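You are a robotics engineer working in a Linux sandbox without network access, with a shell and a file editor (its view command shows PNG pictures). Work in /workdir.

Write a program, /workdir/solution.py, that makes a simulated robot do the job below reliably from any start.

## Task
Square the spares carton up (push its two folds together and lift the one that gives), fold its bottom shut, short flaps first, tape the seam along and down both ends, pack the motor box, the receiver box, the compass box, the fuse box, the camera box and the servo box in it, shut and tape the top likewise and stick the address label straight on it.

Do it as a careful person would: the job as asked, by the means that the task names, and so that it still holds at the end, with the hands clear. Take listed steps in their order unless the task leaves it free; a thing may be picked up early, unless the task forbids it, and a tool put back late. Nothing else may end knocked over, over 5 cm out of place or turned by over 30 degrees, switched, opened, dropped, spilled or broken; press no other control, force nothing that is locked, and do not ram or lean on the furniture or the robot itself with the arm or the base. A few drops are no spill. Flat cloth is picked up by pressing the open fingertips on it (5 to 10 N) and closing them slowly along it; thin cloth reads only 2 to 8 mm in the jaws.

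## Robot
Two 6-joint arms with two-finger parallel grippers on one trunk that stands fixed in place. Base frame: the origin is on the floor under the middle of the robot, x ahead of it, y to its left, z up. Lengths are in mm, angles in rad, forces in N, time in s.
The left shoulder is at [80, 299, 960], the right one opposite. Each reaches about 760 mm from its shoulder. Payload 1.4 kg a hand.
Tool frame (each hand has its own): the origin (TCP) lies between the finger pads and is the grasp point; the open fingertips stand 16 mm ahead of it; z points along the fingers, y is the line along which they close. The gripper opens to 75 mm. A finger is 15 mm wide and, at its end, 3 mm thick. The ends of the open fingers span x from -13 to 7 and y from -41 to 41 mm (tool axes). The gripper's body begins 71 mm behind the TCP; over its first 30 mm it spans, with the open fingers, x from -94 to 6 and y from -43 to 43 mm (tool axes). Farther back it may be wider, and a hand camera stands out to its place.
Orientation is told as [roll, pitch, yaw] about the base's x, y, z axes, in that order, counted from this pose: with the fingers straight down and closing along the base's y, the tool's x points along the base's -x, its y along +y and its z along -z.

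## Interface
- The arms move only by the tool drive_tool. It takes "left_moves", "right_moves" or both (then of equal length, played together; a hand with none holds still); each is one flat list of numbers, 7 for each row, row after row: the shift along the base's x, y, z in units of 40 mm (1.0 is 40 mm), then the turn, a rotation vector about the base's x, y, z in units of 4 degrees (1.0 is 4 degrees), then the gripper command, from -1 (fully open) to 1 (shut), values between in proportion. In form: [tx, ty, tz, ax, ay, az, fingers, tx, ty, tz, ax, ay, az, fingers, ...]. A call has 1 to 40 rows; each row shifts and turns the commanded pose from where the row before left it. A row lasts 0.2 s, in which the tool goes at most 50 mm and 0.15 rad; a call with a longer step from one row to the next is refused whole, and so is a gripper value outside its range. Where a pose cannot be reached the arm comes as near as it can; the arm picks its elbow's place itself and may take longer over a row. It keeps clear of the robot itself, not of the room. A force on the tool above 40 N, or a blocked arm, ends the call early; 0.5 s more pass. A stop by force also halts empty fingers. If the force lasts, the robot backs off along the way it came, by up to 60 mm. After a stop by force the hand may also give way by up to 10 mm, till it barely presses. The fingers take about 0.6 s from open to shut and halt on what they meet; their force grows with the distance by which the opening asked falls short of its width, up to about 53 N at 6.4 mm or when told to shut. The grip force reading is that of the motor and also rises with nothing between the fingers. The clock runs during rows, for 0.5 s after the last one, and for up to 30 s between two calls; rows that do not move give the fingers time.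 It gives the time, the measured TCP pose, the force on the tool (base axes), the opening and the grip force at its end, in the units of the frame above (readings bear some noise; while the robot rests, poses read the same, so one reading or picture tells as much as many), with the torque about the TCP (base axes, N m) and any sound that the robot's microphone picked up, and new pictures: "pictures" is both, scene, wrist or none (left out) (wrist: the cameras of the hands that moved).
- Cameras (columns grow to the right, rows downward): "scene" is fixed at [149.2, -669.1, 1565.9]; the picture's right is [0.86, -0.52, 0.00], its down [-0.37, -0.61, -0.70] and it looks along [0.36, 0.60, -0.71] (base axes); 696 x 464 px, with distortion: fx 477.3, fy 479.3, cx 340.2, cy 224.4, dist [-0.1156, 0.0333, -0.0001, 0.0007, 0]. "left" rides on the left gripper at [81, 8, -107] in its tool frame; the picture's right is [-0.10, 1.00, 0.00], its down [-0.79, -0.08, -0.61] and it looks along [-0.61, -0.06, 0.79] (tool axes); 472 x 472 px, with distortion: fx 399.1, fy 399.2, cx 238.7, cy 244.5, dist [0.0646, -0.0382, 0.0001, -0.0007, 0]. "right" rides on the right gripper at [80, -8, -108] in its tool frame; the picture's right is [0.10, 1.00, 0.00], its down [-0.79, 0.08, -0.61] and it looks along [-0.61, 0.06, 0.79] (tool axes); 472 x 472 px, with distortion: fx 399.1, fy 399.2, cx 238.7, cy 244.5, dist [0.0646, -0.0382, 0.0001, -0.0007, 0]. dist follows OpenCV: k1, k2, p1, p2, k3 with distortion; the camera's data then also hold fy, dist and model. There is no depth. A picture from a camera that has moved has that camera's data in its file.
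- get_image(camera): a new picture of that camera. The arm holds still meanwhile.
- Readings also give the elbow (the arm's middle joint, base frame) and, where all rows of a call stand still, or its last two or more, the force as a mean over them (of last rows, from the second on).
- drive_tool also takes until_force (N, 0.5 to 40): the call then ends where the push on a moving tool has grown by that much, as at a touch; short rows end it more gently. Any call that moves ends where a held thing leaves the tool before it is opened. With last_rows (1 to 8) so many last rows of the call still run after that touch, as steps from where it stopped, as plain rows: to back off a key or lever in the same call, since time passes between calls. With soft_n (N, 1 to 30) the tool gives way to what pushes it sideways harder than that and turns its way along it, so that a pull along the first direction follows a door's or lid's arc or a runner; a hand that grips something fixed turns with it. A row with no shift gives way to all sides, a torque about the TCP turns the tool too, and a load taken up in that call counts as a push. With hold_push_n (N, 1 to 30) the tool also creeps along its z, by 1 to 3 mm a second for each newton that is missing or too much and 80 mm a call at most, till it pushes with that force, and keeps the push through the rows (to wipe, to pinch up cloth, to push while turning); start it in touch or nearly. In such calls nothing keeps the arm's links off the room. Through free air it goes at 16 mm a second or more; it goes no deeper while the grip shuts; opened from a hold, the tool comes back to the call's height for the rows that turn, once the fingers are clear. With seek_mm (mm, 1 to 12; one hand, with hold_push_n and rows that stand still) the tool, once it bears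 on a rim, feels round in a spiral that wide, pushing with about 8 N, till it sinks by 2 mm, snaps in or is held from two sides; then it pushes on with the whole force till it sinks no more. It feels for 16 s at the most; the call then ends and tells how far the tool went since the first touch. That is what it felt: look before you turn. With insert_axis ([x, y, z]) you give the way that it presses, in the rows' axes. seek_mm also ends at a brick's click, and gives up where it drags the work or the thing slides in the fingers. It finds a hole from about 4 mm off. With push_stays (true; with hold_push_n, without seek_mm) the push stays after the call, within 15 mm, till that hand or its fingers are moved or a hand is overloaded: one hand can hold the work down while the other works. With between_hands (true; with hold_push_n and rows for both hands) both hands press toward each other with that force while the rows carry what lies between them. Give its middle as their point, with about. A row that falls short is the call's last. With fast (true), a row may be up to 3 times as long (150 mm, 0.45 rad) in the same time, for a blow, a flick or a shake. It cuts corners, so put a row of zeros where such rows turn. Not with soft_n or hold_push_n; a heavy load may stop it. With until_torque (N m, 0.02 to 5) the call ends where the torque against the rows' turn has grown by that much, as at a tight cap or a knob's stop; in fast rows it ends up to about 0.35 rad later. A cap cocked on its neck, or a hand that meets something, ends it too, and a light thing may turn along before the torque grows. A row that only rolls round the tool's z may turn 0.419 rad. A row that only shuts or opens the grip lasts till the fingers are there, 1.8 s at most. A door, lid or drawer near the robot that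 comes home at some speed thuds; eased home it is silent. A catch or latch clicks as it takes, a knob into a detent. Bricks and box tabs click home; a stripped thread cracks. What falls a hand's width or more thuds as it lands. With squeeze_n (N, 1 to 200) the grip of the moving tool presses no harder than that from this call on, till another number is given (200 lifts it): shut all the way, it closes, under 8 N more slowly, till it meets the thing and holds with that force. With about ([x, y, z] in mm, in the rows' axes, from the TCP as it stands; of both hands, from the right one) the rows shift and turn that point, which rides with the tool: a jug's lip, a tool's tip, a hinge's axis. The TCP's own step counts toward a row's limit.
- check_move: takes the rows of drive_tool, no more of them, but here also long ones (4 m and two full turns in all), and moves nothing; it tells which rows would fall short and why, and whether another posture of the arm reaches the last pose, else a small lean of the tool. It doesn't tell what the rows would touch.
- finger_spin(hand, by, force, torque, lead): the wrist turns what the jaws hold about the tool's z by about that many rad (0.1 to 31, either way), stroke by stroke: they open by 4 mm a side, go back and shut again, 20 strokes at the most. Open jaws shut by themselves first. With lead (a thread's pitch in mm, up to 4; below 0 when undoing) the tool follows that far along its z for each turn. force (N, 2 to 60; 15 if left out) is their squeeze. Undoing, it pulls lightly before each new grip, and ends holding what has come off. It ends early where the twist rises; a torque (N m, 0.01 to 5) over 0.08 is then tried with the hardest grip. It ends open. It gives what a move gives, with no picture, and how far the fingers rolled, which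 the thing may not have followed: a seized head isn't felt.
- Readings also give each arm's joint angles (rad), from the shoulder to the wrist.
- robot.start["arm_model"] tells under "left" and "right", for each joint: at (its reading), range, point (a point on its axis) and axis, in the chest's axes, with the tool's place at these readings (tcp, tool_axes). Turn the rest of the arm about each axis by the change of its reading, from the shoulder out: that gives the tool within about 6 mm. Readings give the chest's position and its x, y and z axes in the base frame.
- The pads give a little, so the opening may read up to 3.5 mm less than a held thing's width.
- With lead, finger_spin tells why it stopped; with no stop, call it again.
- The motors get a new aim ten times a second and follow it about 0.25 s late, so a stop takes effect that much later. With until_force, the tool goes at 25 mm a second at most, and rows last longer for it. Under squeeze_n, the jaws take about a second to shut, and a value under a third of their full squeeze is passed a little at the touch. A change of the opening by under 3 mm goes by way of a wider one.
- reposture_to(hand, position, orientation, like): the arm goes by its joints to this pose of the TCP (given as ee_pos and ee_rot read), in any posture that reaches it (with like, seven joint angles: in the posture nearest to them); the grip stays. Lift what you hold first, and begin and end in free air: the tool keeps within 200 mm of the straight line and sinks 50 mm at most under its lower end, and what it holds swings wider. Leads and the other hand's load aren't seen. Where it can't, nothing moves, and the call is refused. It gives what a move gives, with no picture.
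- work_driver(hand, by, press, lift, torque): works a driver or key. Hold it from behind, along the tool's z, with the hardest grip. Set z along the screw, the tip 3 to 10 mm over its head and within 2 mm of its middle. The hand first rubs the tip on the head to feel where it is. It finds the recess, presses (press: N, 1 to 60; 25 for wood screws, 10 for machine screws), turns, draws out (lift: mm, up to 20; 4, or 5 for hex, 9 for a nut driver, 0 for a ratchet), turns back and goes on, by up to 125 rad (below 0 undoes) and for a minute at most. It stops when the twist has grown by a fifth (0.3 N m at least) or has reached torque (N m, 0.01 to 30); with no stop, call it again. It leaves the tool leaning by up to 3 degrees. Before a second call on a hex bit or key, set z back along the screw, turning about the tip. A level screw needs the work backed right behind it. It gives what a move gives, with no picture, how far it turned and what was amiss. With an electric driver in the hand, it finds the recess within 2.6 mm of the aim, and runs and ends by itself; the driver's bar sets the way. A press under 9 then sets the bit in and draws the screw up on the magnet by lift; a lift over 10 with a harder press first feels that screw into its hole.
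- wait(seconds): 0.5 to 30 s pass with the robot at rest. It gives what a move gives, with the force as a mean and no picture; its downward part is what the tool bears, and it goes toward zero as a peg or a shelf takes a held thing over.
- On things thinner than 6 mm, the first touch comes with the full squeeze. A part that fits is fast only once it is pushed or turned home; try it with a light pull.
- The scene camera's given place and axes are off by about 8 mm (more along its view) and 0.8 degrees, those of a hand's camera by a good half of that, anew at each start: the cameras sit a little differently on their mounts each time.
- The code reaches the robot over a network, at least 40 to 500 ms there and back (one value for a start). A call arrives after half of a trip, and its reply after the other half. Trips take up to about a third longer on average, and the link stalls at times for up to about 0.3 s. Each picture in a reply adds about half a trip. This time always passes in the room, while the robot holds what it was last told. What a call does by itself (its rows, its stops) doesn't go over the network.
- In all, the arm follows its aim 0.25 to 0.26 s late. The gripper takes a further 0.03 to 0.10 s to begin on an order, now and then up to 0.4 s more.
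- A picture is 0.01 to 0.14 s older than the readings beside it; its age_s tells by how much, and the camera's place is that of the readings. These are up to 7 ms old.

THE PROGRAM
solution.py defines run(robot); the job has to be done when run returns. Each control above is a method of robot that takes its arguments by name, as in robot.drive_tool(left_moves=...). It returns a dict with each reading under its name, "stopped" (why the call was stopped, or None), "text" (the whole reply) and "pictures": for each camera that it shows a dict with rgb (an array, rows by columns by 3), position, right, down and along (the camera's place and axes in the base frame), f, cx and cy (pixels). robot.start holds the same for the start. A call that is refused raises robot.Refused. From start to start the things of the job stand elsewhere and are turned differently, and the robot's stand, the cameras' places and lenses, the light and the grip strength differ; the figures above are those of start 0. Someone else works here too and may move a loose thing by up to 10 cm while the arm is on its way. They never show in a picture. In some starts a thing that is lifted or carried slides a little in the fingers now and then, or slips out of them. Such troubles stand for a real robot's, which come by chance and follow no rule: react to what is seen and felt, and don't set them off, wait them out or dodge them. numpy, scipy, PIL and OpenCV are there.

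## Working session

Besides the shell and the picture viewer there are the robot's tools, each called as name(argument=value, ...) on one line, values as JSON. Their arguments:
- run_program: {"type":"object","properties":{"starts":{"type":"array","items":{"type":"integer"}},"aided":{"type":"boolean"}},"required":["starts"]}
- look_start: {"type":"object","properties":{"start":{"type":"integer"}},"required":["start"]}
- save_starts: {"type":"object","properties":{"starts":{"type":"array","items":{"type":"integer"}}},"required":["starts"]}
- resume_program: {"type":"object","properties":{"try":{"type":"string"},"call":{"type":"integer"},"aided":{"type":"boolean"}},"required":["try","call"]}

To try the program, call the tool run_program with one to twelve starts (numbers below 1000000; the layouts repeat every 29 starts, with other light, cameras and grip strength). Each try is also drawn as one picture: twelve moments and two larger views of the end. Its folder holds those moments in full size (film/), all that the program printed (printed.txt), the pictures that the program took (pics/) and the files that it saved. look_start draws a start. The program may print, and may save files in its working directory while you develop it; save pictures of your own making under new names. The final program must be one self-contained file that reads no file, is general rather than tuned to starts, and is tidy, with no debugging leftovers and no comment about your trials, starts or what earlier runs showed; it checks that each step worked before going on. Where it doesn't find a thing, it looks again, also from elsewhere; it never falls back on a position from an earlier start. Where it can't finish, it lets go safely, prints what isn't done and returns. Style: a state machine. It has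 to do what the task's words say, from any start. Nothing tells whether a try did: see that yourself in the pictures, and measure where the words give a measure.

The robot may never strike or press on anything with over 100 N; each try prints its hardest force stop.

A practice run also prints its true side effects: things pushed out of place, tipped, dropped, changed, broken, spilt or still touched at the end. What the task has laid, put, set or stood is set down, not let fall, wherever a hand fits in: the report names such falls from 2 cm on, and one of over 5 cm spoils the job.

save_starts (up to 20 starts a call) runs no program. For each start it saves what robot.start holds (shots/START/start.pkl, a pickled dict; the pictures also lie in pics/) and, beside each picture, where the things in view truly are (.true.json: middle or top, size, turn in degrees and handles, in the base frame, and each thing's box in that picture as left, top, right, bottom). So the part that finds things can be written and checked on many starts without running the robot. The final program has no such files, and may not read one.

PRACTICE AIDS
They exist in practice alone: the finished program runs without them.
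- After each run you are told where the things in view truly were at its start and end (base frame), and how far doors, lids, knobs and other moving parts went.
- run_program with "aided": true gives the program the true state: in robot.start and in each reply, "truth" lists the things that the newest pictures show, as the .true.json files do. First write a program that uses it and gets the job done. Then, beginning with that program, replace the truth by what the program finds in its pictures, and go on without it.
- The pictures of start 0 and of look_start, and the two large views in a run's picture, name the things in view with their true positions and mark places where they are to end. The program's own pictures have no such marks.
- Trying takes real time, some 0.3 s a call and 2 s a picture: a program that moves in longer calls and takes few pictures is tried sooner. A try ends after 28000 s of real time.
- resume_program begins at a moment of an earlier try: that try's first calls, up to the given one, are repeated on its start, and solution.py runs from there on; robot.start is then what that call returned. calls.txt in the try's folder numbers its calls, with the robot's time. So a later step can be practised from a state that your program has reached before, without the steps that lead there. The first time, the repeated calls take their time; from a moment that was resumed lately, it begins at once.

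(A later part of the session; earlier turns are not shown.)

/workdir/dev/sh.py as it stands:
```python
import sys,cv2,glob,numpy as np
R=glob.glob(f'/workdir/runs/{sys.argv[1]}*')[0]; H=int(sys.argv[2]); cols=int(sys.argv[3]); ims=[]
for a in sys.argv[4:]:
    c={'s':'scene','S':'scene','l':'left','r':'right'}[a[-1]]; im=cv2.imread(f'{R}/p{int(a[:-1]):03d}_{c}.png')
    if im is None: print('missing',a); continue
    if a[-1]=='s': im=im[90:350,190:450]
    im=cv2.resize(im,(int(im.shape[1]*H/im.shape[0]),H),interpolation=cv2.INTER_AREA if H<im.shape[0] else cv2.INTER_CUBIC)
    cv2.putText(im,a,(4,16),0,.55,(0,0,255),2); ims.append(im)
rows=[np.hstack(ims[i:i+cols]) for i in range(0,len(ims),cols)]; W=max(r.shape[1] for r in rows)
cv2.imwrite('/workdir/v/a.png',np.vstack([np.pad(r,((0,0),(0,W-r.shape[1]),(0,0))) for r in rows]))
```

run_program(starts=[2,3,5,7,9,13,14,17,19,20,22,25], aided=true)

```text
start 2: the program ran to its end; ended at 49 s after 30 calls; force stops 0; side effects: none; picture: runs/031_start2/film.png
truly, at the start (base frame, mm): spares carton middle [505.0, 74.0, 742.0], turned -84.0 degrees; motor box middle [395.0, 270.0, 759.0], turned 100.0 degrees; spares carton inside top [461.0, 70.0, 823.0], turned -84.0 degrees; receiver box middle [543.0, 374.0, 752.0], turned -1.0 degrees; compass box middle [475.0, 282.0, 754.0], turned 163.0 degrees; fuse box middle [568.0, 254.0, 753.0], turned 117.0 degrees; camera box middle [663.0, 247.0, 758.0], turned -13.0 degrees; servo box middle [673.0, 369.0, 754.0], turned 74.0 degrees; address label middle [625.0, -447.0, 815.0], turned -93.0 degrees; spares carton back bottom flap middle [431.0, -94.0, 751.0], turned to 0.0 degrees (shut 90.0, open 0.0); spares carton front bottom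 flap middle [414.0, 65.0, 742.0], turned to 0.0 degrees (shut 90.0, open 0.0); spares carton right bottom flap middle [438.0, -124.0, 745.0], turned to -0.0 degrees (shut 90.0, open 0.0); spares carton left bottom flap middle [415.0, 95.0, 748.0], turned to 0.0 degrees (shut 90.0, open 0.0); spares carton back wall middle [522.0, -85.0, 751.0], turned to 178.0 degrees (shut 90.0, open 0.0); spares carton left wall middle [502.0, 104.0, 748.0], turned to 2.0 degrees (shut 90.0, open 0.0); red tape gun middle [502.0, -271.0, 769.0], turned 10.0 degrees
truly, at the end (base frame, mm): spares carton middle [505.0, 74.0, 742.0], turned -84.0 degrees; motor box middle [395.0, 270.0, 759.0], turned 100.0 degrees; spares carton inside top [461.0, 70.0, 823.0], turned -84.0 degrees; receiver box middle [543.0, 374.0, 752.0], turned -1.0 degrees; compass box middle [475.0, 282.0, 754.0], turned 163.0 degrees; fuse box middle [568.0, 254.0, 753.0], turned 117.0 degrees; camera box middle [663.0, 247.0, 758.0], turned -13.0 degrees; servo box middle [673.0, 369.0, 754.0], turned 74.0 degrees; address label middle [625.0, -447.0, 815.0], turned -93.0 degrees
truly, parts that move: spares carton back bottom flap turns from 90 (shut) to 0 (open) degrees: 0 at the start, 0 to 0 on the way, 0 at the end; spares carton front bottom flap turns from 90 (shut) to 0 (open) degrees: 0 at the start, 0 to 0 on the way, 0 at the end; spares carton right bottom flap turns from 90 (shut) to 0 (open) degrees: -0 at the start, -0 to -0 on the way, -0 at the end; spares carton left bottom flap turns from 90 (shut) to 0 (open) degrees: 0 at the start, 0 to 0 on the way, 0 at the end; spares carton back wall turns from 90 (shut) to 0 (open) degrees: 178 at the start, 178 to 178 on the way, 178 at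 the end; spares carton left wall turns from 90 (shut) to 0 (open) degrees: 2 at the start, 2 to 2 on the way, 2 at the end; spares carton left top flap turns from 90 (shut) to 0 (open) degrees: 0 at the start, 0 to 0 on the way, 0 at the end; spares carton front top flap turns from 90 (shut) to 0 (open) degrees: 0 at the start, 0 to 0 on the way, 0 at the end

start 3: the program ran to its end; ended at 48 s after 30 calls; force stops 0; side effects: none; picture: runs/031_start3/film.png
truly, at the start (base frame, mm): spares carton middle [400.0, 88.0, 742.0], turned -118.0 degrees; motor box middle [319.0, 294.0, 759.0], turned 159.0 degrees; spares carton inside top [360.0, 109.0, 823.0], turned -118.0 degrees; receiver box middle [482.0, 379.0, 752.0], turned -132.0 degrees; compass box middle [305.0, 372.0, 754.0], turned 175.0 degrees; fuse box middle [567.0, 317.0, 753.0], turned 10.0 degrees; camera box middle [324.0, 502.0, 758.0], turned -67.0 degrees; servo box middle [565.0, 213.0, 754.0], turned 94.0 degrees; address label middle [446.0, -441.0, 815.0], turned -119.0 degrees; spares carton back bottom flap middle [244.0, -11.0, 751.0], turned to 0.0 degrees (shut 90.0, open 0.0); spares carton back wall middle [325.0, -53.0, 751.0], turned to 178.0 degrees (shut 90.0, open 0.0); spares carton front bottom flap middle [319.0, 131.0, 742.0], turned to 0.0 degrees (shut 90.0, open 0.0); spares carton left bottom flap middle [336.0, 156.0, 748.0], turned to 0.0 degrees (shut 90.0, open 0.0); spares carton left wall middle [414.0, 115.0, 748.0], turned to 2.0 degrees (shut 90.0, open 0.0); spares carton back top flap middle [406.0, -96.0, 751.0], turned to 0.0 degrees (shut 90.0, open 0.0); spares carton front top flap middle [481.0, 46.0, 742.0], turned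 to 0.0 degrees (shut 90.0, open 0.0)
truly, at the end (base frame, mm): spares carton middle [400.0, 88.0, 742.0], turned -118.0 degrees; motor box middle [319.0, 294.0, 759.0], turned 159.0 degrees; spares carton inside top [360.0, 109.0, 823.0], turned -118.0 degrees; receiver box middle [482.0, 379.0, 752.0], turned -132.0 degrees; compass box middle [305.0, 372.0, 754.0], turned 175.0 degrees; fuse box middle [567.0, 317.0, 753.0], turned 10.0 degrees; camera box middle [324.0, 502.0, 758.0], turned -67.0 degrees; servo box middle [565.0, 213.0, 754.0], turned 94.0 degrees; address label middle [446.0, -441.0, 815.0], turned -119.0 degrees; label feeder middle [469.0, -454.0, 777.0], turned -119.0 degrees; red tape gun middle [402.0, -271.0, 769.0], turned 10.0 degrees; spares carton left bottom flap middle [336.0, 156.0, 748.0], turned to 0.0 degrees (shut 90.0, open 0.0)
truly, parts that move: spares carton back bottom flap turns from 90 (shut) to 0 (open) degrees: 0 at the start, 0 to 0 on the way, 0 at the end; spares carton back wall turns from 90 (shut) to 0 (open) degrees: 178 at the start, 178 to 178 on the way, 178 at the end; spares carton front bottom flap turns from 90 (shut) to 0 (open) degrees: 0 at the start, 0 to 0 on the way, 0 at the end; spares carton left bottom flap turns from 90 (shut) to 0 (open) degrees: 0 at the start, 0 to 0 on the way, 0 at the end; spares carton left wall turns from 90 (shut) to 0 (open) degrees: 2 at the start, 2 to 2 on the way, 2 at the end; spares carton back top flap turns from 90 (shut) to 0 (open) degrees: 0 at the start, 0 to 0 on the way, 0 at the end; spares carton front top flap turns from 90 (shut) to 0 (open) degrees: 0 at the start, 0 to 0 on the way, 0 at the end; spares carton left top flap turns from 90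 (shut) to 0 (open) degrees: 0 at the start, 0 to 0 on the way, 0 at the end

start 5: the program ran to its end; ended at 48 s after 30 calls; force stops 0; side effects: none; picture: runs/031_start5/film.png
truly, at the start (base frame, mm): spares carton middle [508.0, 184.0, 742.0], turned -69.0 degrees; motor box middle [440.0, 417.0, 759.0], turned 20.0 degrees; spares carton inside top [466.0, 168.0, 823.0], turned -69.0 degrees; receiver box middle [357.0, 441.0, 752.0], turned 153.0 degrees; compass box middle [430.0, 595.0, 754.0], turned 177.0 degrees; fuse box middle [688.0, 295.0, 753.0], turned -27.0 degrees; camera box middle [558.0, 428.0, 758.0], turned 86.0 degrees; servo box middle [659.0, 418.0, 754.0], turned 55.0 degrees; address label middle [649.0, -413.0, 815.0], turned -73.0 degrees; spares carton back bottom flap middle [479.0, 2.0, 751.0], turned to 0.0 degrees (shut 90.0, open 0.0); spares carton front bottom flap middle [422.0, 151.0, 742.0], turned to 0.0 degrees (shut 90.0, open 0.0); spares carton right bottom flap middle [494.0, -25.0, 745.0], turned to -0.0 degrees (shut 90.0, open 0.0); spares carton left bottom flap middle [415.0, 181.0, 748.0], turned to 0.0 degrees (shut 90.0, open 0.0); spares carton left wall middle [497.0, 212.0, 748.0], turned to 2.0 degrees (shut 90.0, open 0.0); spares carton back wall middle [565.0, 34.0, 751.0], turned to 178.0 degrees (shut 90.0, open 0.0); red tape gun middle [502.0, -221.0, 769.0], turned 10.0 degrees
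truly, at the end (base frame, mm): spares carton middle [508.0, 184.0, 742.0], turned -69.0 degrees; motor box middle [440.0, 417.0, 759.0], turned 20.0 degrees; spares carton inside top [466.0, 168.0, 823.0], turned -69.0 degrees; receiver box middle [357.0, 441.0, 752.0], turned 153.0 degrees; compass box middle [430.0, 595.0, 754.0], turned 177.0 degrees; fuse box middle [688.0, 295.0, 753.0], turned -27.0 degrees; camera box middle [558.0, 428.0, 758.0], turned 86.0 degrees; servo box middle [659.0, 418.0, 754.0], turned 55.0 degrees; address label middle [649.0, -413.0, 815.0], turned -73.0 degrees
truly, parts that move: spares carton back bottom flap turns from 90 (shut) to 0 (open) degrees: 0 at the start, 0 to 0 on the way, 0 at the end; spares carton front bottom flap turns from 90 (shut) to 0 (open) degrees: 0 at the start, 0 to 0 on the way, 0 at the end; spares carton right bottom flap turns from 90 (shut) to 0 (open) degrees: -0 at the start, -0 to -0 on the way, -0 at the end; spares carton left bottom flap turns from 90 (shut) to 0 (open) degrees: 0 at the start, 0 to 0 on the way, 0 at the end; spares carton left wall turns from 90 (shut) to 0 (open) degrees: 2 at the start, 2 to 2 on the way, 2 at the end; spares carton back wall turns from 90 (shut) to 0 (open) degrees: 178 at the start, 178 to 178 on the way, 178 at the end; spares carton left top flap turns from 90 (shut) to 0 (open) degrees: 0 at the start, 0 to 0 on the way, 0 at the end; spares carton front top flap turns from 90 (shut) to 0 (open) degrees: 0 at the start, 0 to 0 on the way, 0 at the end

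start 7: the program ran to its end; ended at 46 s after 30 calls; force stops 0; side effects: none; picture: runs/031_start7/film.png
truly, at the start (base frame, mm): spares carton middle [299.0, 133.0, 742.0], turned -73.0 degrees; motor box middle [476.0, 552.0, 759.0], turned -139.0 degrees; spares carton inside top [257.0, 121.0, 823.0], turned -73.0 degrees; receiver box middle [349.0, 452.0, 752.0], turned 129.0 degrees; compass box middle [554.0, 183.0, 754.0], turned 64.0 degrees; fuse box middle [513.0, 315.0, 753.0], turned -93.0 degrees; camera box middle [559.0, -8.0, 758.0], turned -17.0 degrees; servo box middle [374.0, 373.0, 754.0], turned -8.0 degrees; address label middle [477.0, -415.0, 815.0], turned -61.0 degrees; spares carton back bottom flap middle [258.0, -46.0, 751.0], turned to 0.0 degrees (shut 90.0, open 0.0); spares carton back wall middle [345.0, -20.0, 751.0], turned to 178.0 degrees (shut 90.0, open 0.0); spares carton front bottom flap middle [212.0, 107.0, 742.0], turned to 0.0 degrees (shut 90.0, open 0.0); spares carton back top flap middle [433.0, 6.0, 751.0], turned to 0.0 degrees (shut 90.0, open 0.0); spares carton left top flap middle [375.0, 187.0, 748.0], turned to 0.0 degrees (shut 90.0, open 0.0); spares carton left bottom flap middle [207.0, 137.0, 748.0], turned to 0.0 degrees (shut 90.0, open 0.0); spares carton left wall middle [291.0, 162.0, 748.0], turned to 2.0 degrees (shut 90.0, open 0.0)
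truly, at the end (base frame, mm): spares carton middle [299.0, 133.0, 742.0], turned -73.0 degrees; motor box middle [476.0, 552.0, 759.0], turned -139.0 degrees; spares carton inside top [257.0, 121.0, 823.0], turned -73.0 degrees; receiver box middle [349.0, 452.0, 752.0], turned 129.0 degrees; compass box middle [554.0, 183.0, 754.0], turned 64.0 degrees; fuse box middle [513.0, 315.0, 753.0], turned -93.0 degrees; camera box middle [559.0, -8.0, 758.0], turned -17.0 degrees; servo box middle [374.0, 373.0, 754.0], turned -8.0 degrees; address label middle [477.0, -415.0, 815.0], turned -61.0 degrees; label feeder middle [499.0, -402.0, 777.0], turned -61.0 degrees; red tape gun middle [402.0, -221.0, 769.0], turned 10.0 degrees; spares carton left wall middle [291.0, 162.0, 748.0], turned to 2.0 degrees (shut 90.0, open 0.0); spares carton left top flap middle [375.0, 187.0, 748.0], turned to 0.0 degrees (shut 90.0, open 0.0); spares carton left bottom flap middle [207.0, 137.0, 748.0], turned to 0.0 degrees (shut 90.0, open 0.0)
truly, parts that move: spares carton back bottom flap turns from 90 (shut) to 0 (open) degrees: 0 at the start, 0 to 0 on the way, 0 at the end; spares carton back wall turns from 90 (shut) to 0 (open) degrees: 178 at the start, 178 to 178 on the way, 178 at the end; spares carton front bottom flap turns from 90 (shut) to 0 (open) degrees: 0 at the start, 0 to 0 on the way, 0 at the end; spares carton back top flap turns from 90 (shut) to 0 (open) degrees: 0 at the start, 0 to 0 on the way, 0 at the end; spares carton left top flap turns from 90 (shut) to 0 (open) degrees: 0 at the start, 0 to 0 on the way, 0 at the end; spares carton left bottom flap turns from 90 (shut) to 0 (open) degrees: 0 at the start, 0 to 0 on the way, 0 at the end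; spares carton left wall turns from 90 (shut) to 0 (open) degrees: 2 at the start, 2 to 2 on the way, 2 at the end; spares carton front top flap turns from 90 (shut) to 0 (open) degrees: 0 at the start, 0 to 0 on the way, 0 at the end

start 9: the program ran to its end; ended at 44 s after 30 calls; force stops 0; side effects: none; picture: runs/031_start9/film.png
truly, at the start (base frame, mm): spares carton middle [456.0, 120.0, 742.0], turned -60.0 degrees; motor box middle [700.0, 351.0, 759.0], turned -55.0 degrees; spares carton inside top [418.0, 97.0, 823.0], turned -60.0 degrees; receiver box middle [613.0, 397.0, 752.0], turned 20.0 degrees; compass box middle [702.0, 268.0, 754.0], turned -63.0 degrees; fuse box middle [352.0, 441.0, 753.0], turned 88.0 degrees; camera box middle [511.0, 344.0, 758.0], turned -123.0 degrees; servo box middle [565.0, 487.0, 754.0], turned 27.0 degrees; address label middle [591.0, -422.0, 815.0], turned -97.0 degrees; spares carton front bottom flap middle [377.0, 74.0, 742.0], turned to 0.0 degrees (shut 90.0, open 0.0); spares carton left bottom flap middle [366.0, 102.0, 748.0], turned to 0.0 degrees (shut 90.0, open 0.0); spares carton back bottom flap middle [458.0, -65.0, 751.0], turned to 0.0 degrees (shut 90.0, open 0.0); spares carton right bottom flap middle [476.0, -89.0, 745.0], turned to -0.0 degrees (shut 90.0, open 0.0); spares carton left wall middle [441.0, 146.0, 748.0], turned to 2.0 degrees (shut 90.0, open 0.0); spares carton back wall middle [537.0, -19.0, 751.0], turned to 178.0 degrees (shut 90.0, open 0.0); spares carton left top flap middle [517.0, 190.0, 748.0], turned to 0.0 degrees (shut 90.0, open 0.0)
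truly, at the end (base frame, mm): spares carton middle [456.0, 120.0, 742.0], turned -60.0 degrees; motor box middle [700.0, 351.0, 759.0], turned -55.0 degrees; spares carton inside top [418.0, 97.0, 823.0], turned -60.0 degrees; receiver box middle [613.0, 397.0, 752.0], turned 20.0 degrees; compass box middle [702.0, 268.0, 754.0], turned -63.0 degrees; fuse box middle [352.0, 441.0, 753.0], turned 88.0 degrees; camera box middle [511.0, 344.0, 758.0], turned -123.0 degrees; servo box middle [565.0, 487.0, 754.0], turned 27.0 degrees; address label middle [591.0, -422.0, 815.0], turned -97.0 degrees
truly, parts that move: spares carton front bottom flap turns from 90 (shut) to 0 (open) degrees: 0 at the start, 0 to 0 on the way, 0 at the end; spares carton left bottom flap turns from 90 (shut) to 0 (open) degrees: 0 at the start, 0 to 0 on the way, 0 at the end; spares carton back bottom flap turns from 90 (shut) to 0 (open) degrees: 0 at the start, 0 to 0 on the way, 0 at the end; spares carton right bottom flap turns from 90 (shut) to 0 (open) degrees: -0 at the start, -0 to -0 on the way, -0 at the end; spares carton left wall turns from 90 (shut) to 0 (open) degrees: 2 at the start, 2 to 2 on the way, 2 at the end; spares carton back wall turns from 90 (shut) to 0 (open) degrees: 178 at the start, 178 to 178 on the way, 178 at the end; spares carton left top flap turns from 90 (shut) to 0 (open) degrees: 0 at the start, 0 to 0 on the way, 0 at the end; spares carton front top flap turns from 90 (shut) to 0 (open) degrees: 0 at the start, 0 to 0 on the way, 0 at the end

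start 13: the program ran to its end; ended at 40 s after 30 calls; force stops 0; side effects: none; picture: runs/031_start13/film.png
truly, at the start (base frame, mm): spares carton middle [388.0, 55.0, 742.0], turned -90.0 degrees; motor box middle [482.0, 271.0, 759.0], turned 174.0 degrees; spares carton inside top [343.0, 55.0, 823.0], turned -90.0 degrees; receiver box middle [401.0, 418.0, 752.0], turned 80.0 degrees; compass box middle [283.0, 333.0, 754.0], turned 94.0 degrees; fuse box middle [575.0, 170.0, 753.0], turned -13.0 degrees; camera box middle [575.0, 35.0, 758.0], turned -144.0 degrees; servo box middle [490.0, 413.0, 754.0], turned -66.0 degrees; address label middle [473.0, -480.0, 815.0], turned -90.0 degrees; red tape gun middle [402.0, -321.0, 769.0], turned 10.0 degrees; label feeder middle [499.0, -480.0, 777.0], turned -90.0 degrees; spares carton left bottom flap middle [301.0, 85.0, 748.0], turned to 0.0 degrees (shut 90.0, open 0.0); spares carton left wall middle [388.0, 85.0, 748.0], turned to 2.0 degrees (shut 90.0, open 0.0); spares carton front bottom flap middle [297.0, 55.0, 742.0], turned to 0.0 degrees (shut 90.0, open 0.0); spares carton left top flap middle [475.0, 85.0, 748.0], turned to 0.0 degrees (shut 90.0, open 0.0); spares carton right wall middle [388.0, -135.0, 745.0], turned to 2.0 degrees (shut 90.0, open 0.0)
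truly, at the end (base frame, mm): spares carton middle [388.0, 55.0, 742.0], turned -90.0 degrees; motor box middle [482.0, 271.0, 759.0], turned 174.0 degrees; spares carton inside top [343.0, 55.0, 823.0], turned -90.0 degrees; receiver box middle [401.0, 418.0, 752.0], turned 80.0 degrees; compass box middle [283.0, 333.0, 754.0], turned 94.0 degrees; fuse box middle [575.0, 170.0, 753.0], turned -13.0 degrees; camera box middle [575.0, 35.0, 758.0], turned -144.0 degrees; servo box middle [490.0, 413.0, 754.0], turned -66.0 degrees; address label middle [473.0, -480.0, 815.0], turned -90.0 degrees; label feeder middle [499.0, -480.0, 777.0], turned -90.0 degrees; red tape gun middle [402.0, -321.0, 769.0], turned 10.0 degrees; purple plug middle [501.0, 730.0, 746.0], turned -90.0 degrees
truly, parts that move: spares carton left bottom flap turns from 90 (shut) to 0 (open) degrees: 0 at the start, 0 to 0 on the way, 0 at the end; spares carton left wall turns from 90 (shut) to 0 (open) degrees: 2 at the start, 2 to 2 on the way, 2 at the end; spares carton front bottom flap turns from 90 (shut) to 0 (open) degrees: 0 at the start, 0 to 0 on the way, 0 at the end; spares carton left top flap turns from 90 (shut) to 0 (open) degrees: 0 at the start, 0 to 0 on the way, 0 at the end; spares carton right wall turns from 90 (shut) to 0 (open) degrees: 2 at the start, 2 to 2 on the way, 2 at the end; spares carton front top flap turns from 90 (shut) to 0 (open) degrees: 0 at the start, 0 to 0 on the way, 0 at the end; spares carton back wall turns from 90 (shut) to 0 (open) degrees: 178 at the start, 178 to 178 on the way, 178 at the end; spares carton back top flap turns from 90 (shut) to 0 (open) degrees: 0 at the start, 0 to 0 on the way, 0 at the end

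start 14: the program ran to its end; ended at 47 s after 30 calls; force stops 0; side effects: none; picture: runs/031_start14/film.png
truly, at the start (base frame, mm): spares carton middle [388.0, 82.0, 742.0], turned -100.0 degrees; motor box middle [289.0, 247.0, 759.0], turned 22.0 degrees; spares carton inside top [344.0, 89.0, 823.0], turned -100.0 degrees; receiver box middle [377.0, 482.0, 752.0], turned 98.0 degrees; compass box middle [436.0, 308.0, 754.0], turned -144.0 degrees; fuse box middle [344.0, 348.0, 753.0], turned 164.0 degrees; camera box middle [574.0, 257.0, 758.0], turned -140.0 degrees; servo box middle [486.0, 475.0, 754.0], turned -32.0 degrees; address label middle [432.0, -447.0, 815.0], turned -88.0 degrees; spares carton back bottom flap middle [271.0, -60.0, 751.0], turned to 0.0 degrees (shut 90.0, open 0.0); spares carton right bottom flap middle [270.0, -91.0, 745.0], turned to -0.0 degrees (shut 90.0, open 0.0); spares carton back wall middle [361.0, -76.0, 751.0], turned to 178.0 degrees (shut 90.0, open 0.0); spares carton front bottom flap middle [298.0, 97.0, 742.0], turned to 0.0 degrees (shut 90.0, open 0.0); spares carton right wall middle [356.0, -106.0, 745.0], turned to 2.0 degrees (shut 90.0, open 0.0); spares carton left bottom flap middle [307.0, 126.0, 748.0], turned to 0.0 degrees (shut 90.0, open 0.0); spares carton left wall middle [393.0, 112.0, 748.0], turned to 2.0 degrees (shut 90.0, open 0.0)
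truly, at the end (base frame, mm): spares carton middle [388.0, 82.0, 742.0], turned -100.0 degrees; motor box middle [289.0, 247.0, 759.0], turned 22.0 degrees; receiver box middle [377.0, 482.0, 752.0], turned 98.0 degrees; compass box middle [436.0, 308.0, 754.0], turned -144.0 degrees; fuse box middle [344.0, 348.0, 753.0], turned 164.0 degrees; camera box middle [574.0, 257.0, 758.0], turned -140.0 degrees; servo box middle [486.0, 475.0, 754.0], turned -32.0 degrees; address label middle [432.0, -447.0, 815.0], turned -88.0 degrees; label feeder middle [458.0, -446.0, 777.0], turned -88.0 degrees; red tape gun middle [402.0, -271.0, 769.0], turned 10.0 degrees
truly, parts that move: spares carton back bottom flap turns from 90 (shut) to 0 (open) degrees: 0 at the start, 0 to 0 on the way, 0 at the end; spares carton right bottom flap turns from 90 (shut) to 0 (open) degrees: -0 at the start, -0 to -0 on the way, -0 at the end; spares carton back wall turns from 90 (shut) to 0 (open) degrees: 178 at the start, 178 to 178 on the way, 178 at the end; spares carton front bottom flap turns from 90 (shut) to 0 (open) degrees: 0 at the start, 0 to 0 on the way, 0 at the end; spares carton right wall turns from 90 (shut) to 0 (open) degrees: 2 at the start, 2 to 2 on the way, 2 at the end; spares carton left bottom flap turns from 90 (shut) to 0 (open) degrees: 0 at the start, 0 to 0 on the way, 0 at the end; spares carton left wall turns from 90 (shut) to 0 (open) degrees: 2 at the start, 2 to 2 on the way, 2 at the end; spares carton left top flap turns from 90 (shut) to 0 (open) degrees: 0 at the start, 0 to 0 on the way, 0 at the end

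start 17: the program ran to its end; ended at 55 s after 30 calls; force stops 0; side effects: none; picture: runs/031_start17/film.png
truly, at the start (base frame, mm): spares carton middle [398.0, 206.0, 742.0], turned -67.0 degrees; motor box middle [344.0, 455.0, 759.0], turned 1.0 degrees; spares carton inside top [357.0, 188.0, 823.0], turned -67.0 degrees; receiver box middle [267.0, 528.0, 752.0], turned 140.0 degrees; compass box middle [512.0, 532.0, 754.0], turned -45.0 degrees; fuse box middle [422.0, 396.0, 753.0], turned 7.0 degrees; camera box middle [569.0, 263.0, 758.0], turned -133.0 degrees; servo box middle [595.0, 365.0, 754.0], turned -16.0 degrees; address label middle [387.0, -388.0, 815.0], turned -86.0 degrees; spares carton back bottom flap middle [376.0, 23.0, 751.0], turned to 0.0 degrees (shut 90.0, open 0.0); spares carton front bottom flap middle [314.0, 170.0, 742.0], turned to 0.0 degrees (shut 90.0, open 0.0); spares carton left bottom flap middle [306.0, 200.0, 748.0], turned to 0.0 degrees (shut 90.0, open 0.0); spares carton back wall middle [460.0, 58.0, 751.0], turned to 178.0 degrees (shut 90.0, open 0.0); spares carton left wall middle [386.0, 233.0, 748.0], turned to 2.0 degrees (shut 90.0, open 0.0); red tape gun middle [402.0, -221.0, 769.0], turned 10.0 degrees; spares carton left top flap middle [467.0, 267.0, 748.0], turned to 0.0 degrees (shut 90.0, open 0.0)
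truly, at the end (base frame, mm): spares carton middle [398.0, 206.0, 742.0], turned -67.0 degrees; motor box middle [344.0, 455.0, 759.0], turned 1.0 degrees; spares carton inside top [357.0, 188.0, 823.0], turned -67.0 degrees; receiver box middle [267.0, 528.0, 752.0], turned 140.0 degrees; compass box middle [512.0, 532.0, 754.0], turned -45.0 degrees; fuse box middle [422.0, 396.0, 753.0], turned 7.0 degrees; camera box middle [569.0, 263.0, 758.0], turned -133.0 degrees; servo box middle [595.0, 365.0, 754.0], turned -16.0 degrees; address label middle [387.0, -388.0, 815.0], turned -86.0 degrees; label feeder middle [413.0, -386.0, 777.0], turned -86.0 degrees; spares carton left bottom flap middle [306.0, 200.0, 748.0], turned to 0.0 degrees (shut 90.0, open 0.0); spares carton left wall middle [386.0, 233.0, 748.0], turned to 2.0 degrees (shut 90.0, open 0.0); spares carton left top flap middle [467.0, 267.0, 748.0], turned to 0.0 degrees (shut 90.0, open 0.0); spares carton front bottom flap middle [314.0, 170.0, 742.0], turned to 0.0 degrees (shut 90.0, open 0.0); red tape gun middle [402.0, -221.0, 769.0], turned 10.0 degrees; spares carton front top flap middle [482.0, 241.0, 742.0], turned to 0.0 degrees (shut 90.0, open 0.0)
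truly, parts that move: spares carton back bottom flap turns from 90 (shut) to 0 (open) degrees: 0 at the start, 0 to 0 on the way, 0 at the end; spares carton front bottom flap turns from 90 (shut) to 0 (open) degrees: 0 at the start, 0 to 0 on the way, 0 at the end; spares carton left bottom flap turns from 90 (shut) to 0 (open) degrees: 0 at the start, 0 to 0 on the way, 0 at the end; spares carton back wall turns from 90 (shut) to 0 (open) degrees: 178 at the start, 178 to 178 on the way, 178 at the end; spares carton left wall turns from 90 (shut) to 0 (open) degrees: 2 at the start, 2 to 2 on the way, 2 at the end; spares carton left top flap turns from 90 (shut) to 0 (open) degrees: 0 at the start, 0 to 0 on the way, 0 at the end; spares carton front top flap turns from 90 (shut) to 0 (open) degrees: 0 at the start, 0 to 0 on the way, 0 at the end; spares carton back top flap turns from 90 (shut) to 0 (open) degrees: 0 at the start, 0 to 0 on the way, 0 at the end

start 19: the program ran to its end; ended at 45 s after 30 calls; force stops 0; side effects: none; picture: runs/031_start19/film.png
truly, at the start (base frame, mm): spares carton middle [446.0, 93.0, 742.0], turned -107.0 degrees; motor box middle [316.0, 207.0, 759.0], turned -12.0 degrees; spares carton inside top [403.0, 106.0, 823.0], turned -107.0 degrees; receiver box middle [437.0, 403.0, 752.0], turned -11.0 degrees; compass box middle [517.0, 294.0, 754.0], turned 24.0 degrees; fuse box middle [403.0, 272.0, 753.0], turned 0.0 degrees; camera box middle [637.0, 239.0, 758.0], turned -114.0 degrees; servo box middle [314.0, 413.0, 754.0], turned -74.0 degrees; address label middle [581.0, -496.0, 815.0], turned -78.0 degrees; spares carton back bottom flap middle [312.0, -33.0, 751.0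], turned to 0.0 degrees (shut 90.0, open 0.0); spares carton right bottom flap middle [307.0, -63.0, 745.0], turned to -0.0 degrees (shut 90.0, open 0.0); spares carton back wall middle [399.0, -60.0, 751.0], turned to 178.0 degrees (shut 90.0, open 0.0); spares carton right wall middle [390.0, -89.0, 745.0], turned to 2.0 degrees (shut 90.0, open 0.0); spares carton front bottom flap middle [358.0, 120.0, 742.0], turned to 0.0 degrees (shut 90.0, open 0.0); spares carton left bottom flap middle [371.0, 148.0, 748.0], turned to 0.0 degrees (shut 90.0, open 0.0); spares carton back top flap middle [487.0, -86.0, 751.0], turned to 0.0 degrees (shut 90.0, open 0.0)
truly, at the end (base frame, mm): spares carton middle [446.0, 93.0, 742.0], turned -107.0 degrees; motor box middle [316.0, 207.0, 759.0], turned -12.0 degrees; spares carton inside top [403.0, 106.0, 823.0], turned -107.0 degrees; receiver box middle [437.0, 403.0, 752.0], turned -11.0 degrees; compass box middle [517.0, 294.0, 754.0], turned 24.0 degrees; fuse box middle [403.0, 272.0, 753.0], turned 0.0 degrees; camera box middle [637.0, 239.0, 758.0], turned -114.0 degrees; servo box middle [314.0, 413.0, 754.0], turned -74.0 degrees; address label middle [581.0, -496.0, 815.0], turned -78.0 degrees; red tape gun middle [452.0, -321.0, 769.0], turned 10.0 degrees
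truly, parts that move: spares carton back bottom flap turns from 90 (shut) to 0 (open) degrees: 0 at the start, 0 to 0 on the way, 0 at the end; spares carton right bottom flap turns from 90 (shut) to 0 (open) degrees: -0 at the start, -0 to -0 on the way, -0 at the end; spares carton back wall turns from 90 (shut) to 0 (open) degrees: 178 at the start, 178 to 178 on the way, 178 at the end; spares carton right wall turns from 90 (shut) to 0 (open) degrees: 2 at the start, 2 to 2 on the way, 2 at the end; spares carton front bottom flap turns from 90 (shut) to 0 (open) degrees: 0 at the start, 0 to 0 on the way, 0 at the end; spares carton left bottom flap turns from 90 (shut) to 0 (open) degrees: 0 at the start, 0 to 0 on the way, 0 at the end; spares carton back top flap turns from 90 (shut) to 0 (open) degrees: 0 at the start, 0 to 0 on the way, 0 at the end; spares carton left wall turns from 90 (shut) to 0 (open) degrees: 2 at the start, 2 to 2 on the way, 2 at the end

start 20: the program ran to its end; ended at 45 s after 30 calls; force stops 0; side effects: none; picture: runs/031_start20/film.png
truly, at the start (base frame, mm): spares carton middle [391.0, 176.0, 742.0], turned -4.0 degrees; motor box middle [483.0, 443.0, 759.0], turned 49.0 degrees; spares carton inside top [388.0, 131.0, 823.0], turned -4.0 degrees; receiver box middle [607.0, 395.0, 752.0], turned 154.0 degrees; compass box middle [408.0, 381.0, 754.0], turned -85.0 degrees; fuse box middle [315.0, 425.0, 753.0], turned -24.0 degrees; camera box middle [537.0, 561.0, 758.0], turned 162.0 degrees; servo box middle [316.0, 528.0, 754.0], turned 179.0 degrees; address label middle [424.0, -408.0, 815.0], turned -113.0 degrees; spares carton left bottom flap middle [356.0, 91.0, 748.0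], turned to 0.0 degrees (shut 90.0, open 0.0); spares carton front bottom flap middle [385.0, 85.0, 742.0], turned to 0.0 degrees (shut 90.0, open 0.0); spares carton left wall middle [361.0, 178.0, 748.0], turned to 2.0 degrees (shut 90.0, open 0.0); spares carton left top flap middle [367.0, 265.0, 748.0], turned to 0.0 degrees (shut 90.0, open 0.0); spares carton front top flap middle [397.0, 267.0, 742.0], turned to 0.0 degrees (shut 90.0, open 0.0); spares carton back bottom flap middle [545.0, 74.0, 751.0], turned to 0.0 degrees (shut 90.0, open 0.0); spares carton back wall middle [551.0, 165.0, 751.0], turned to 178.0 degrees (shut 90.0, open 0.0)
truly, at the end (base frame, mm): spares carton middle [391.0, 176.0, 742.0], turned -4.0 degrees; motor box middle [483.0, 443.0, 759.0], turned 49.0 degrees; spares carton inside top [388.0, 131.0, 823.0], turned -4.0 degrees; receiver box middle [607.0, 395.0, 752.0], turned 154.0 degrees; compass box middle [408.0, 381.0, 754.0], turned -85.0 degrees; fuse box middle [315.0, 425.0, 753.0], turned -24.0 degrees; camera box middle [537.0, 561.0, 758.0], turned 162.0 degrees; servo box middle [316.0, 528.0, 754.0], turned 179.0 degrees; address label middle [424.0, -408.0, 815.0], turned -113.0 degrees; label feeder middle [448.0, -419.0, 777.0], turned -113.0 degrees; spares carton left top flap middle [367.0, 265.0, 748.0], turned to 0.0 degrees (shut 90.0, open 0.0); spares carton front top flap middle [397.0, 267.0, 742.0], turned to 0.0 degrees (shut 90.0, open 0.0); spares carton left wall middle [361.0, 178.0, 748.0], turned to 2.0 degrees (shut 90.0, open 0.0)
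truly, parts that move: spares carton left bottom flap turns from 90 (shut) to 0 (open) degrees: 0 at the start, 0 to 0 on the way, 0 at the end; spares carton front bottom flap turns from 90 (shut) to 0 (open) degrees: 0 at the start, 0 to 0 on the way, 0 at the end; spares carton left wall turns from 90 (shut) to 0 (open) degrees: 2 at the start, 2 to 2 on the way, 2 at the end; spares carton left top flap turns from 90 (shut) to 0 (open) degrees: 0 at the start, 0 to 0 on the way, 0 at the end; spares carton front top flap turns from 90 (shut) to 0 (open) degrees: 0 at the start, 0 to 0 on the way, 0 at the end; spares carton back bottom flap turns from 90 (shut) to 0 (open) degrees: 0 at the start, 0 to 0 on the way, 0 at the end; spares carton back wall turns from 90 (shut) to 0 (open) degrees: 178 at the start, 178 to 178 on the way, 178 at the end; spares carton back top flap turns from 90 (shut) to 0 (open) degrees: 0 at the start, 0 to 0 on the way, 0 at the end

start 22: the program ran to its end; ended at 45 s after 30 calls; force stops 0; side effects: none; picture: runs/031_start22/film.png
truly, at the start (base frame, mm): spares carton middle [323.0, 189.0, 742.0], turned -79.0 degrees; motor box middle [319.0, 367.0, 759.0], turned 13.0 degrees; spares carton inside top [280.0, 181.0, 823.0], turned -79.0 degrees; receiver box middle [254.0, 496.0, 752.0], turned 79.0 degrees; compass box middle [613.0, 325.0, 754.0], turned 81.0 degrees; fuse box middle [413.0, 471.0, 753.0], turned -145.0 degrees; camera box middle [241.0, 409.0, 758.0], turned 155.0 degrees; servo box middle [522.0, 135.0, 754.0], turned -132.0 degrees; address label middle [353.0, -424.0, 815.0], turned -82.0 degrees; spares carton back bottom flap middle [265.0, 15.0, 751.0],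 turned to 0.0 degrees (shut 90.0, open 0.0); spares carton back wall middle [355.0, 33.0, 751.0], turned to 178.0 degrees (shut 90.0, open 0.0); spares carton left bottom flap middle [232.0, 202.0, 748.0], turned to 0.0 degrees (shut 90.0, open 0.0); spares carton left wall middle [317.0, 219.0, 748.0], turned to 2.0 degrees (shut 90.0, open 0.0); spares carton back top flap middle [444.0, 50.0, 751.0], turned to 0.0 degrees (shut 90.0, open 0.0); spares carton front bottom flap middle [234.0, 172.0, 742.0], turned to 0.0 degrees (shut 90.0, open 0.0); spares carton left top flap middle [403.0, 236.0, 748.0], turned to 0.0 degrees (shut 90.0, open 0.0)
truly, at the end (base frame, mm): spares carton middle [323.0, 189.0, 742.0], turned -79.0 degrees; motor box middle [319.0, 367.0, 759.0], turned 13.0 degrees; spares carton inside top [280.0, 181.0, 823.0], turned -79.0 degrees; receiver box middle [254.0, 496.0, 752.0], turned 79.0 degrees; compass box middle [613.0, 325.0, 754.0], turned 81.0 degrees; fuse box middle [413.0, 471.0, 753.0], turned -145.0 degrees; camera box middle [241.0, 409.0, 758.0], turned 155.0 degrees; servo box middle [522.0, 135.0, 754.0], turned -132.0 degrees; address label middle [353.0, -424.0, 815.0], turned -82.0 degrees; label feeder middle [379.0, -420.0, 777.0], turned -82.0 degrees; spares carton left wall middle [317.0, 219.0, 748.0], turned to 2.0 degrees (shut 90.0, open 0.0); spares carton left bottom flap middle [232.0, 202.0, 748.0], turned to 0.0 degrees (shut 90.0, open 0.0); spares carton left top flap middle [403.0, 236.0, 748.0], turned to 0.0 degrees (shut 90.0, open 0.0); spares carton front bottom flap middle [234.0, 172.0, 742.0], turned to 0.0 degrees (shut 90.0, open 0.0); red tape gun middle [402.0, -221.0, 769.0],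 turned 10.0 degrees; spares carton front top flap middle [413.0, 207.0, 742.0], turned to 0.0 degrees (shut 90.0, open 0.0)
truly, parts that move: spares carton back bottom flap turns from 90 (shut) to 0 (open) degrees: 0 at the start, 0 to 0 on the way, 0 at the end; spares carton back wall turns from 90 (shut) to 0 (open) degrees: 178 at the start, 178 to 178 on the way, 178 at the end; spares carton left bottom flap turns from 90 (shut) to 0 (open) degrees: 0 at the start, 0 to 0 on the way, 0 at the end; spares carton left wall turns from 90 (shut) to 0 (open) degrees: 2 at the start, 2 to 2 on the way, 2 at the end; spares carton back top flap turns from 90 (shut) to 0 (open) degrees: 0 at the start, 0 to 0 on the way, 0 at the end; spares carton front bottom flap turns from 90 (shut) to 0 (open) degrees: 0 at the start, 0 to 0 on the way, 0 at the end; spares carton left top flap turns from 90 (shut) to 0 (open) degrees: 0 at the start, 0 to 0 on the way, 0 at the end; spares carton front top flap turns from 90 (shut) to 0 (open) degrees: 0 at the start, 0 to 0 on the way, 0 at the end

start 25: the program ran to its end; ended at 45 s after 30 calls; force stops 0; side effects: none; picture: runs/031_start25/film.png
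truly, at the start (base frame, mm): spares carton middle [419.0, 33.0, 742.0], turned -91.0 degrees; motor box middle [316.0, 198.0, 759.0], turned 112.0 degrees; spares carton inside top [375.0, 33.0, 823.0], turned -91.0 degrees; receiver box middle [325.0, 329.0, 752.0], turned -99.0 degrees; compass box middle [508.0, 262.0, 754.0], turned 47.0 degrees; fuse box middle [593.0, 326.0, 753.0], turned 95.0 degrees; camera box middle [340.0, 458.0, 758.0], turned -34.0 degrees; servo box middle [460.0, 350.0, 754.0], turned 168.0 degrees; address label middle [522.0, -516.0, 815.0], turned -89.0 degrees; spares carton front bottom flap middle [328.0, 34.0, 742.0], turned to 0.0 degrees (shut 90.0, open 0.0); spares carton left bottom flap middle [332.0, 64.0, 748.0], turned to 0.0 degrees (shut 90.0, open 0.0); spares carton back bottom flap middle [326.0, -126.0, 751.0], turned to 0.0 degrees (shut 90.0, open 0.0); spares carton right bottom flap middle [330.0, -156.0, 745.0], turned to -0.0 degrees (shut 90.0, open 0.0); spares carton left wall middle [420.0, 63.0, 748.0], turned to 2.0 degrees (shut 90.0, open 0.0); spares carton back wall middle [417.0, -127.0, 751.0], turned to 178.0 degrees (shut 90.0, open 0.0); spares carton right wall middle [417.0, -158.0, 745.0], turned to 2.0 degrees (shut 90.0, open 0.0)
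truly, at the end (base frame, mm): spares carton middle [419.0, 33.0, 742.0], turned -91.0 degrees; motor box middle [316.0, 198.0, 759.0], turned 112.0 degrees; receiver box middle [325.0, 329.0, 752.0], turned -99.0 degrees; compass box middle [508.0, 262.0, 754.0], turned 47.0 degrees; fuse box middle [593.0, 326.0, 753.0], turned 95.0 degrees; camera box middle [340.0, 458.0, 758.0], turned -34.0 degrees; servo box middle [460.0, 350.0, 754.0], turned 168.0 degrees; address label middle [522.0, -516.0, 815.0], turned -89.0 degrees; red tape gun middle [452.0, -321.0, 769.0], turned 10.0 degrees; label feeder middle [548.0, -515.0, 777.0], turned -89.0 degrees
truly, parts that move: spares carton front bottom flap turns from 90 (shut) to 0 (open) degrees: 0 at the start, 0 to 0 on the way, 0 at the end; spares carton left bottom flap turns from 90 (shut) to 0 (open) degrees: 0 at the start, 0 to 0 on the way, 0 at the end; spares carton back bottom flap turns from 90 (shut) to 0 (open) degrees: 0 at the start, 0 to 0 on the way, 0 at the end; spares carton right bottom flap turns from 90 (shut) to 0 (open) degrees: -0 at the start, -0 to -0 on the way, -0 at the end; spares carton left wall turns from 90 (shut) to 0 (open) degrees: 2 at the start, 2 to 2 on the way, 2 at the end; spares carton back wall turns from 90 (shut) to 0 (open) degrees: 178 at the start, 178 to 178 on the way, 178 at the end; spares carton right wall turns from 90 (shut) to 0 (open) degrees: 2 at the start, 2 to 2 on the way, 2 at the end; spares carton left top flap turns from 90 (shut) to 0 (open) degrees: 0 at the start, 0 to 0 on the way, 0 at the end
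```

```bash
cd /workdir && python3 dev/sh.py 031_start9 400 4 17r 19r 21r 23r 25r 27r 29r 9l
```

```text
(no output)
```

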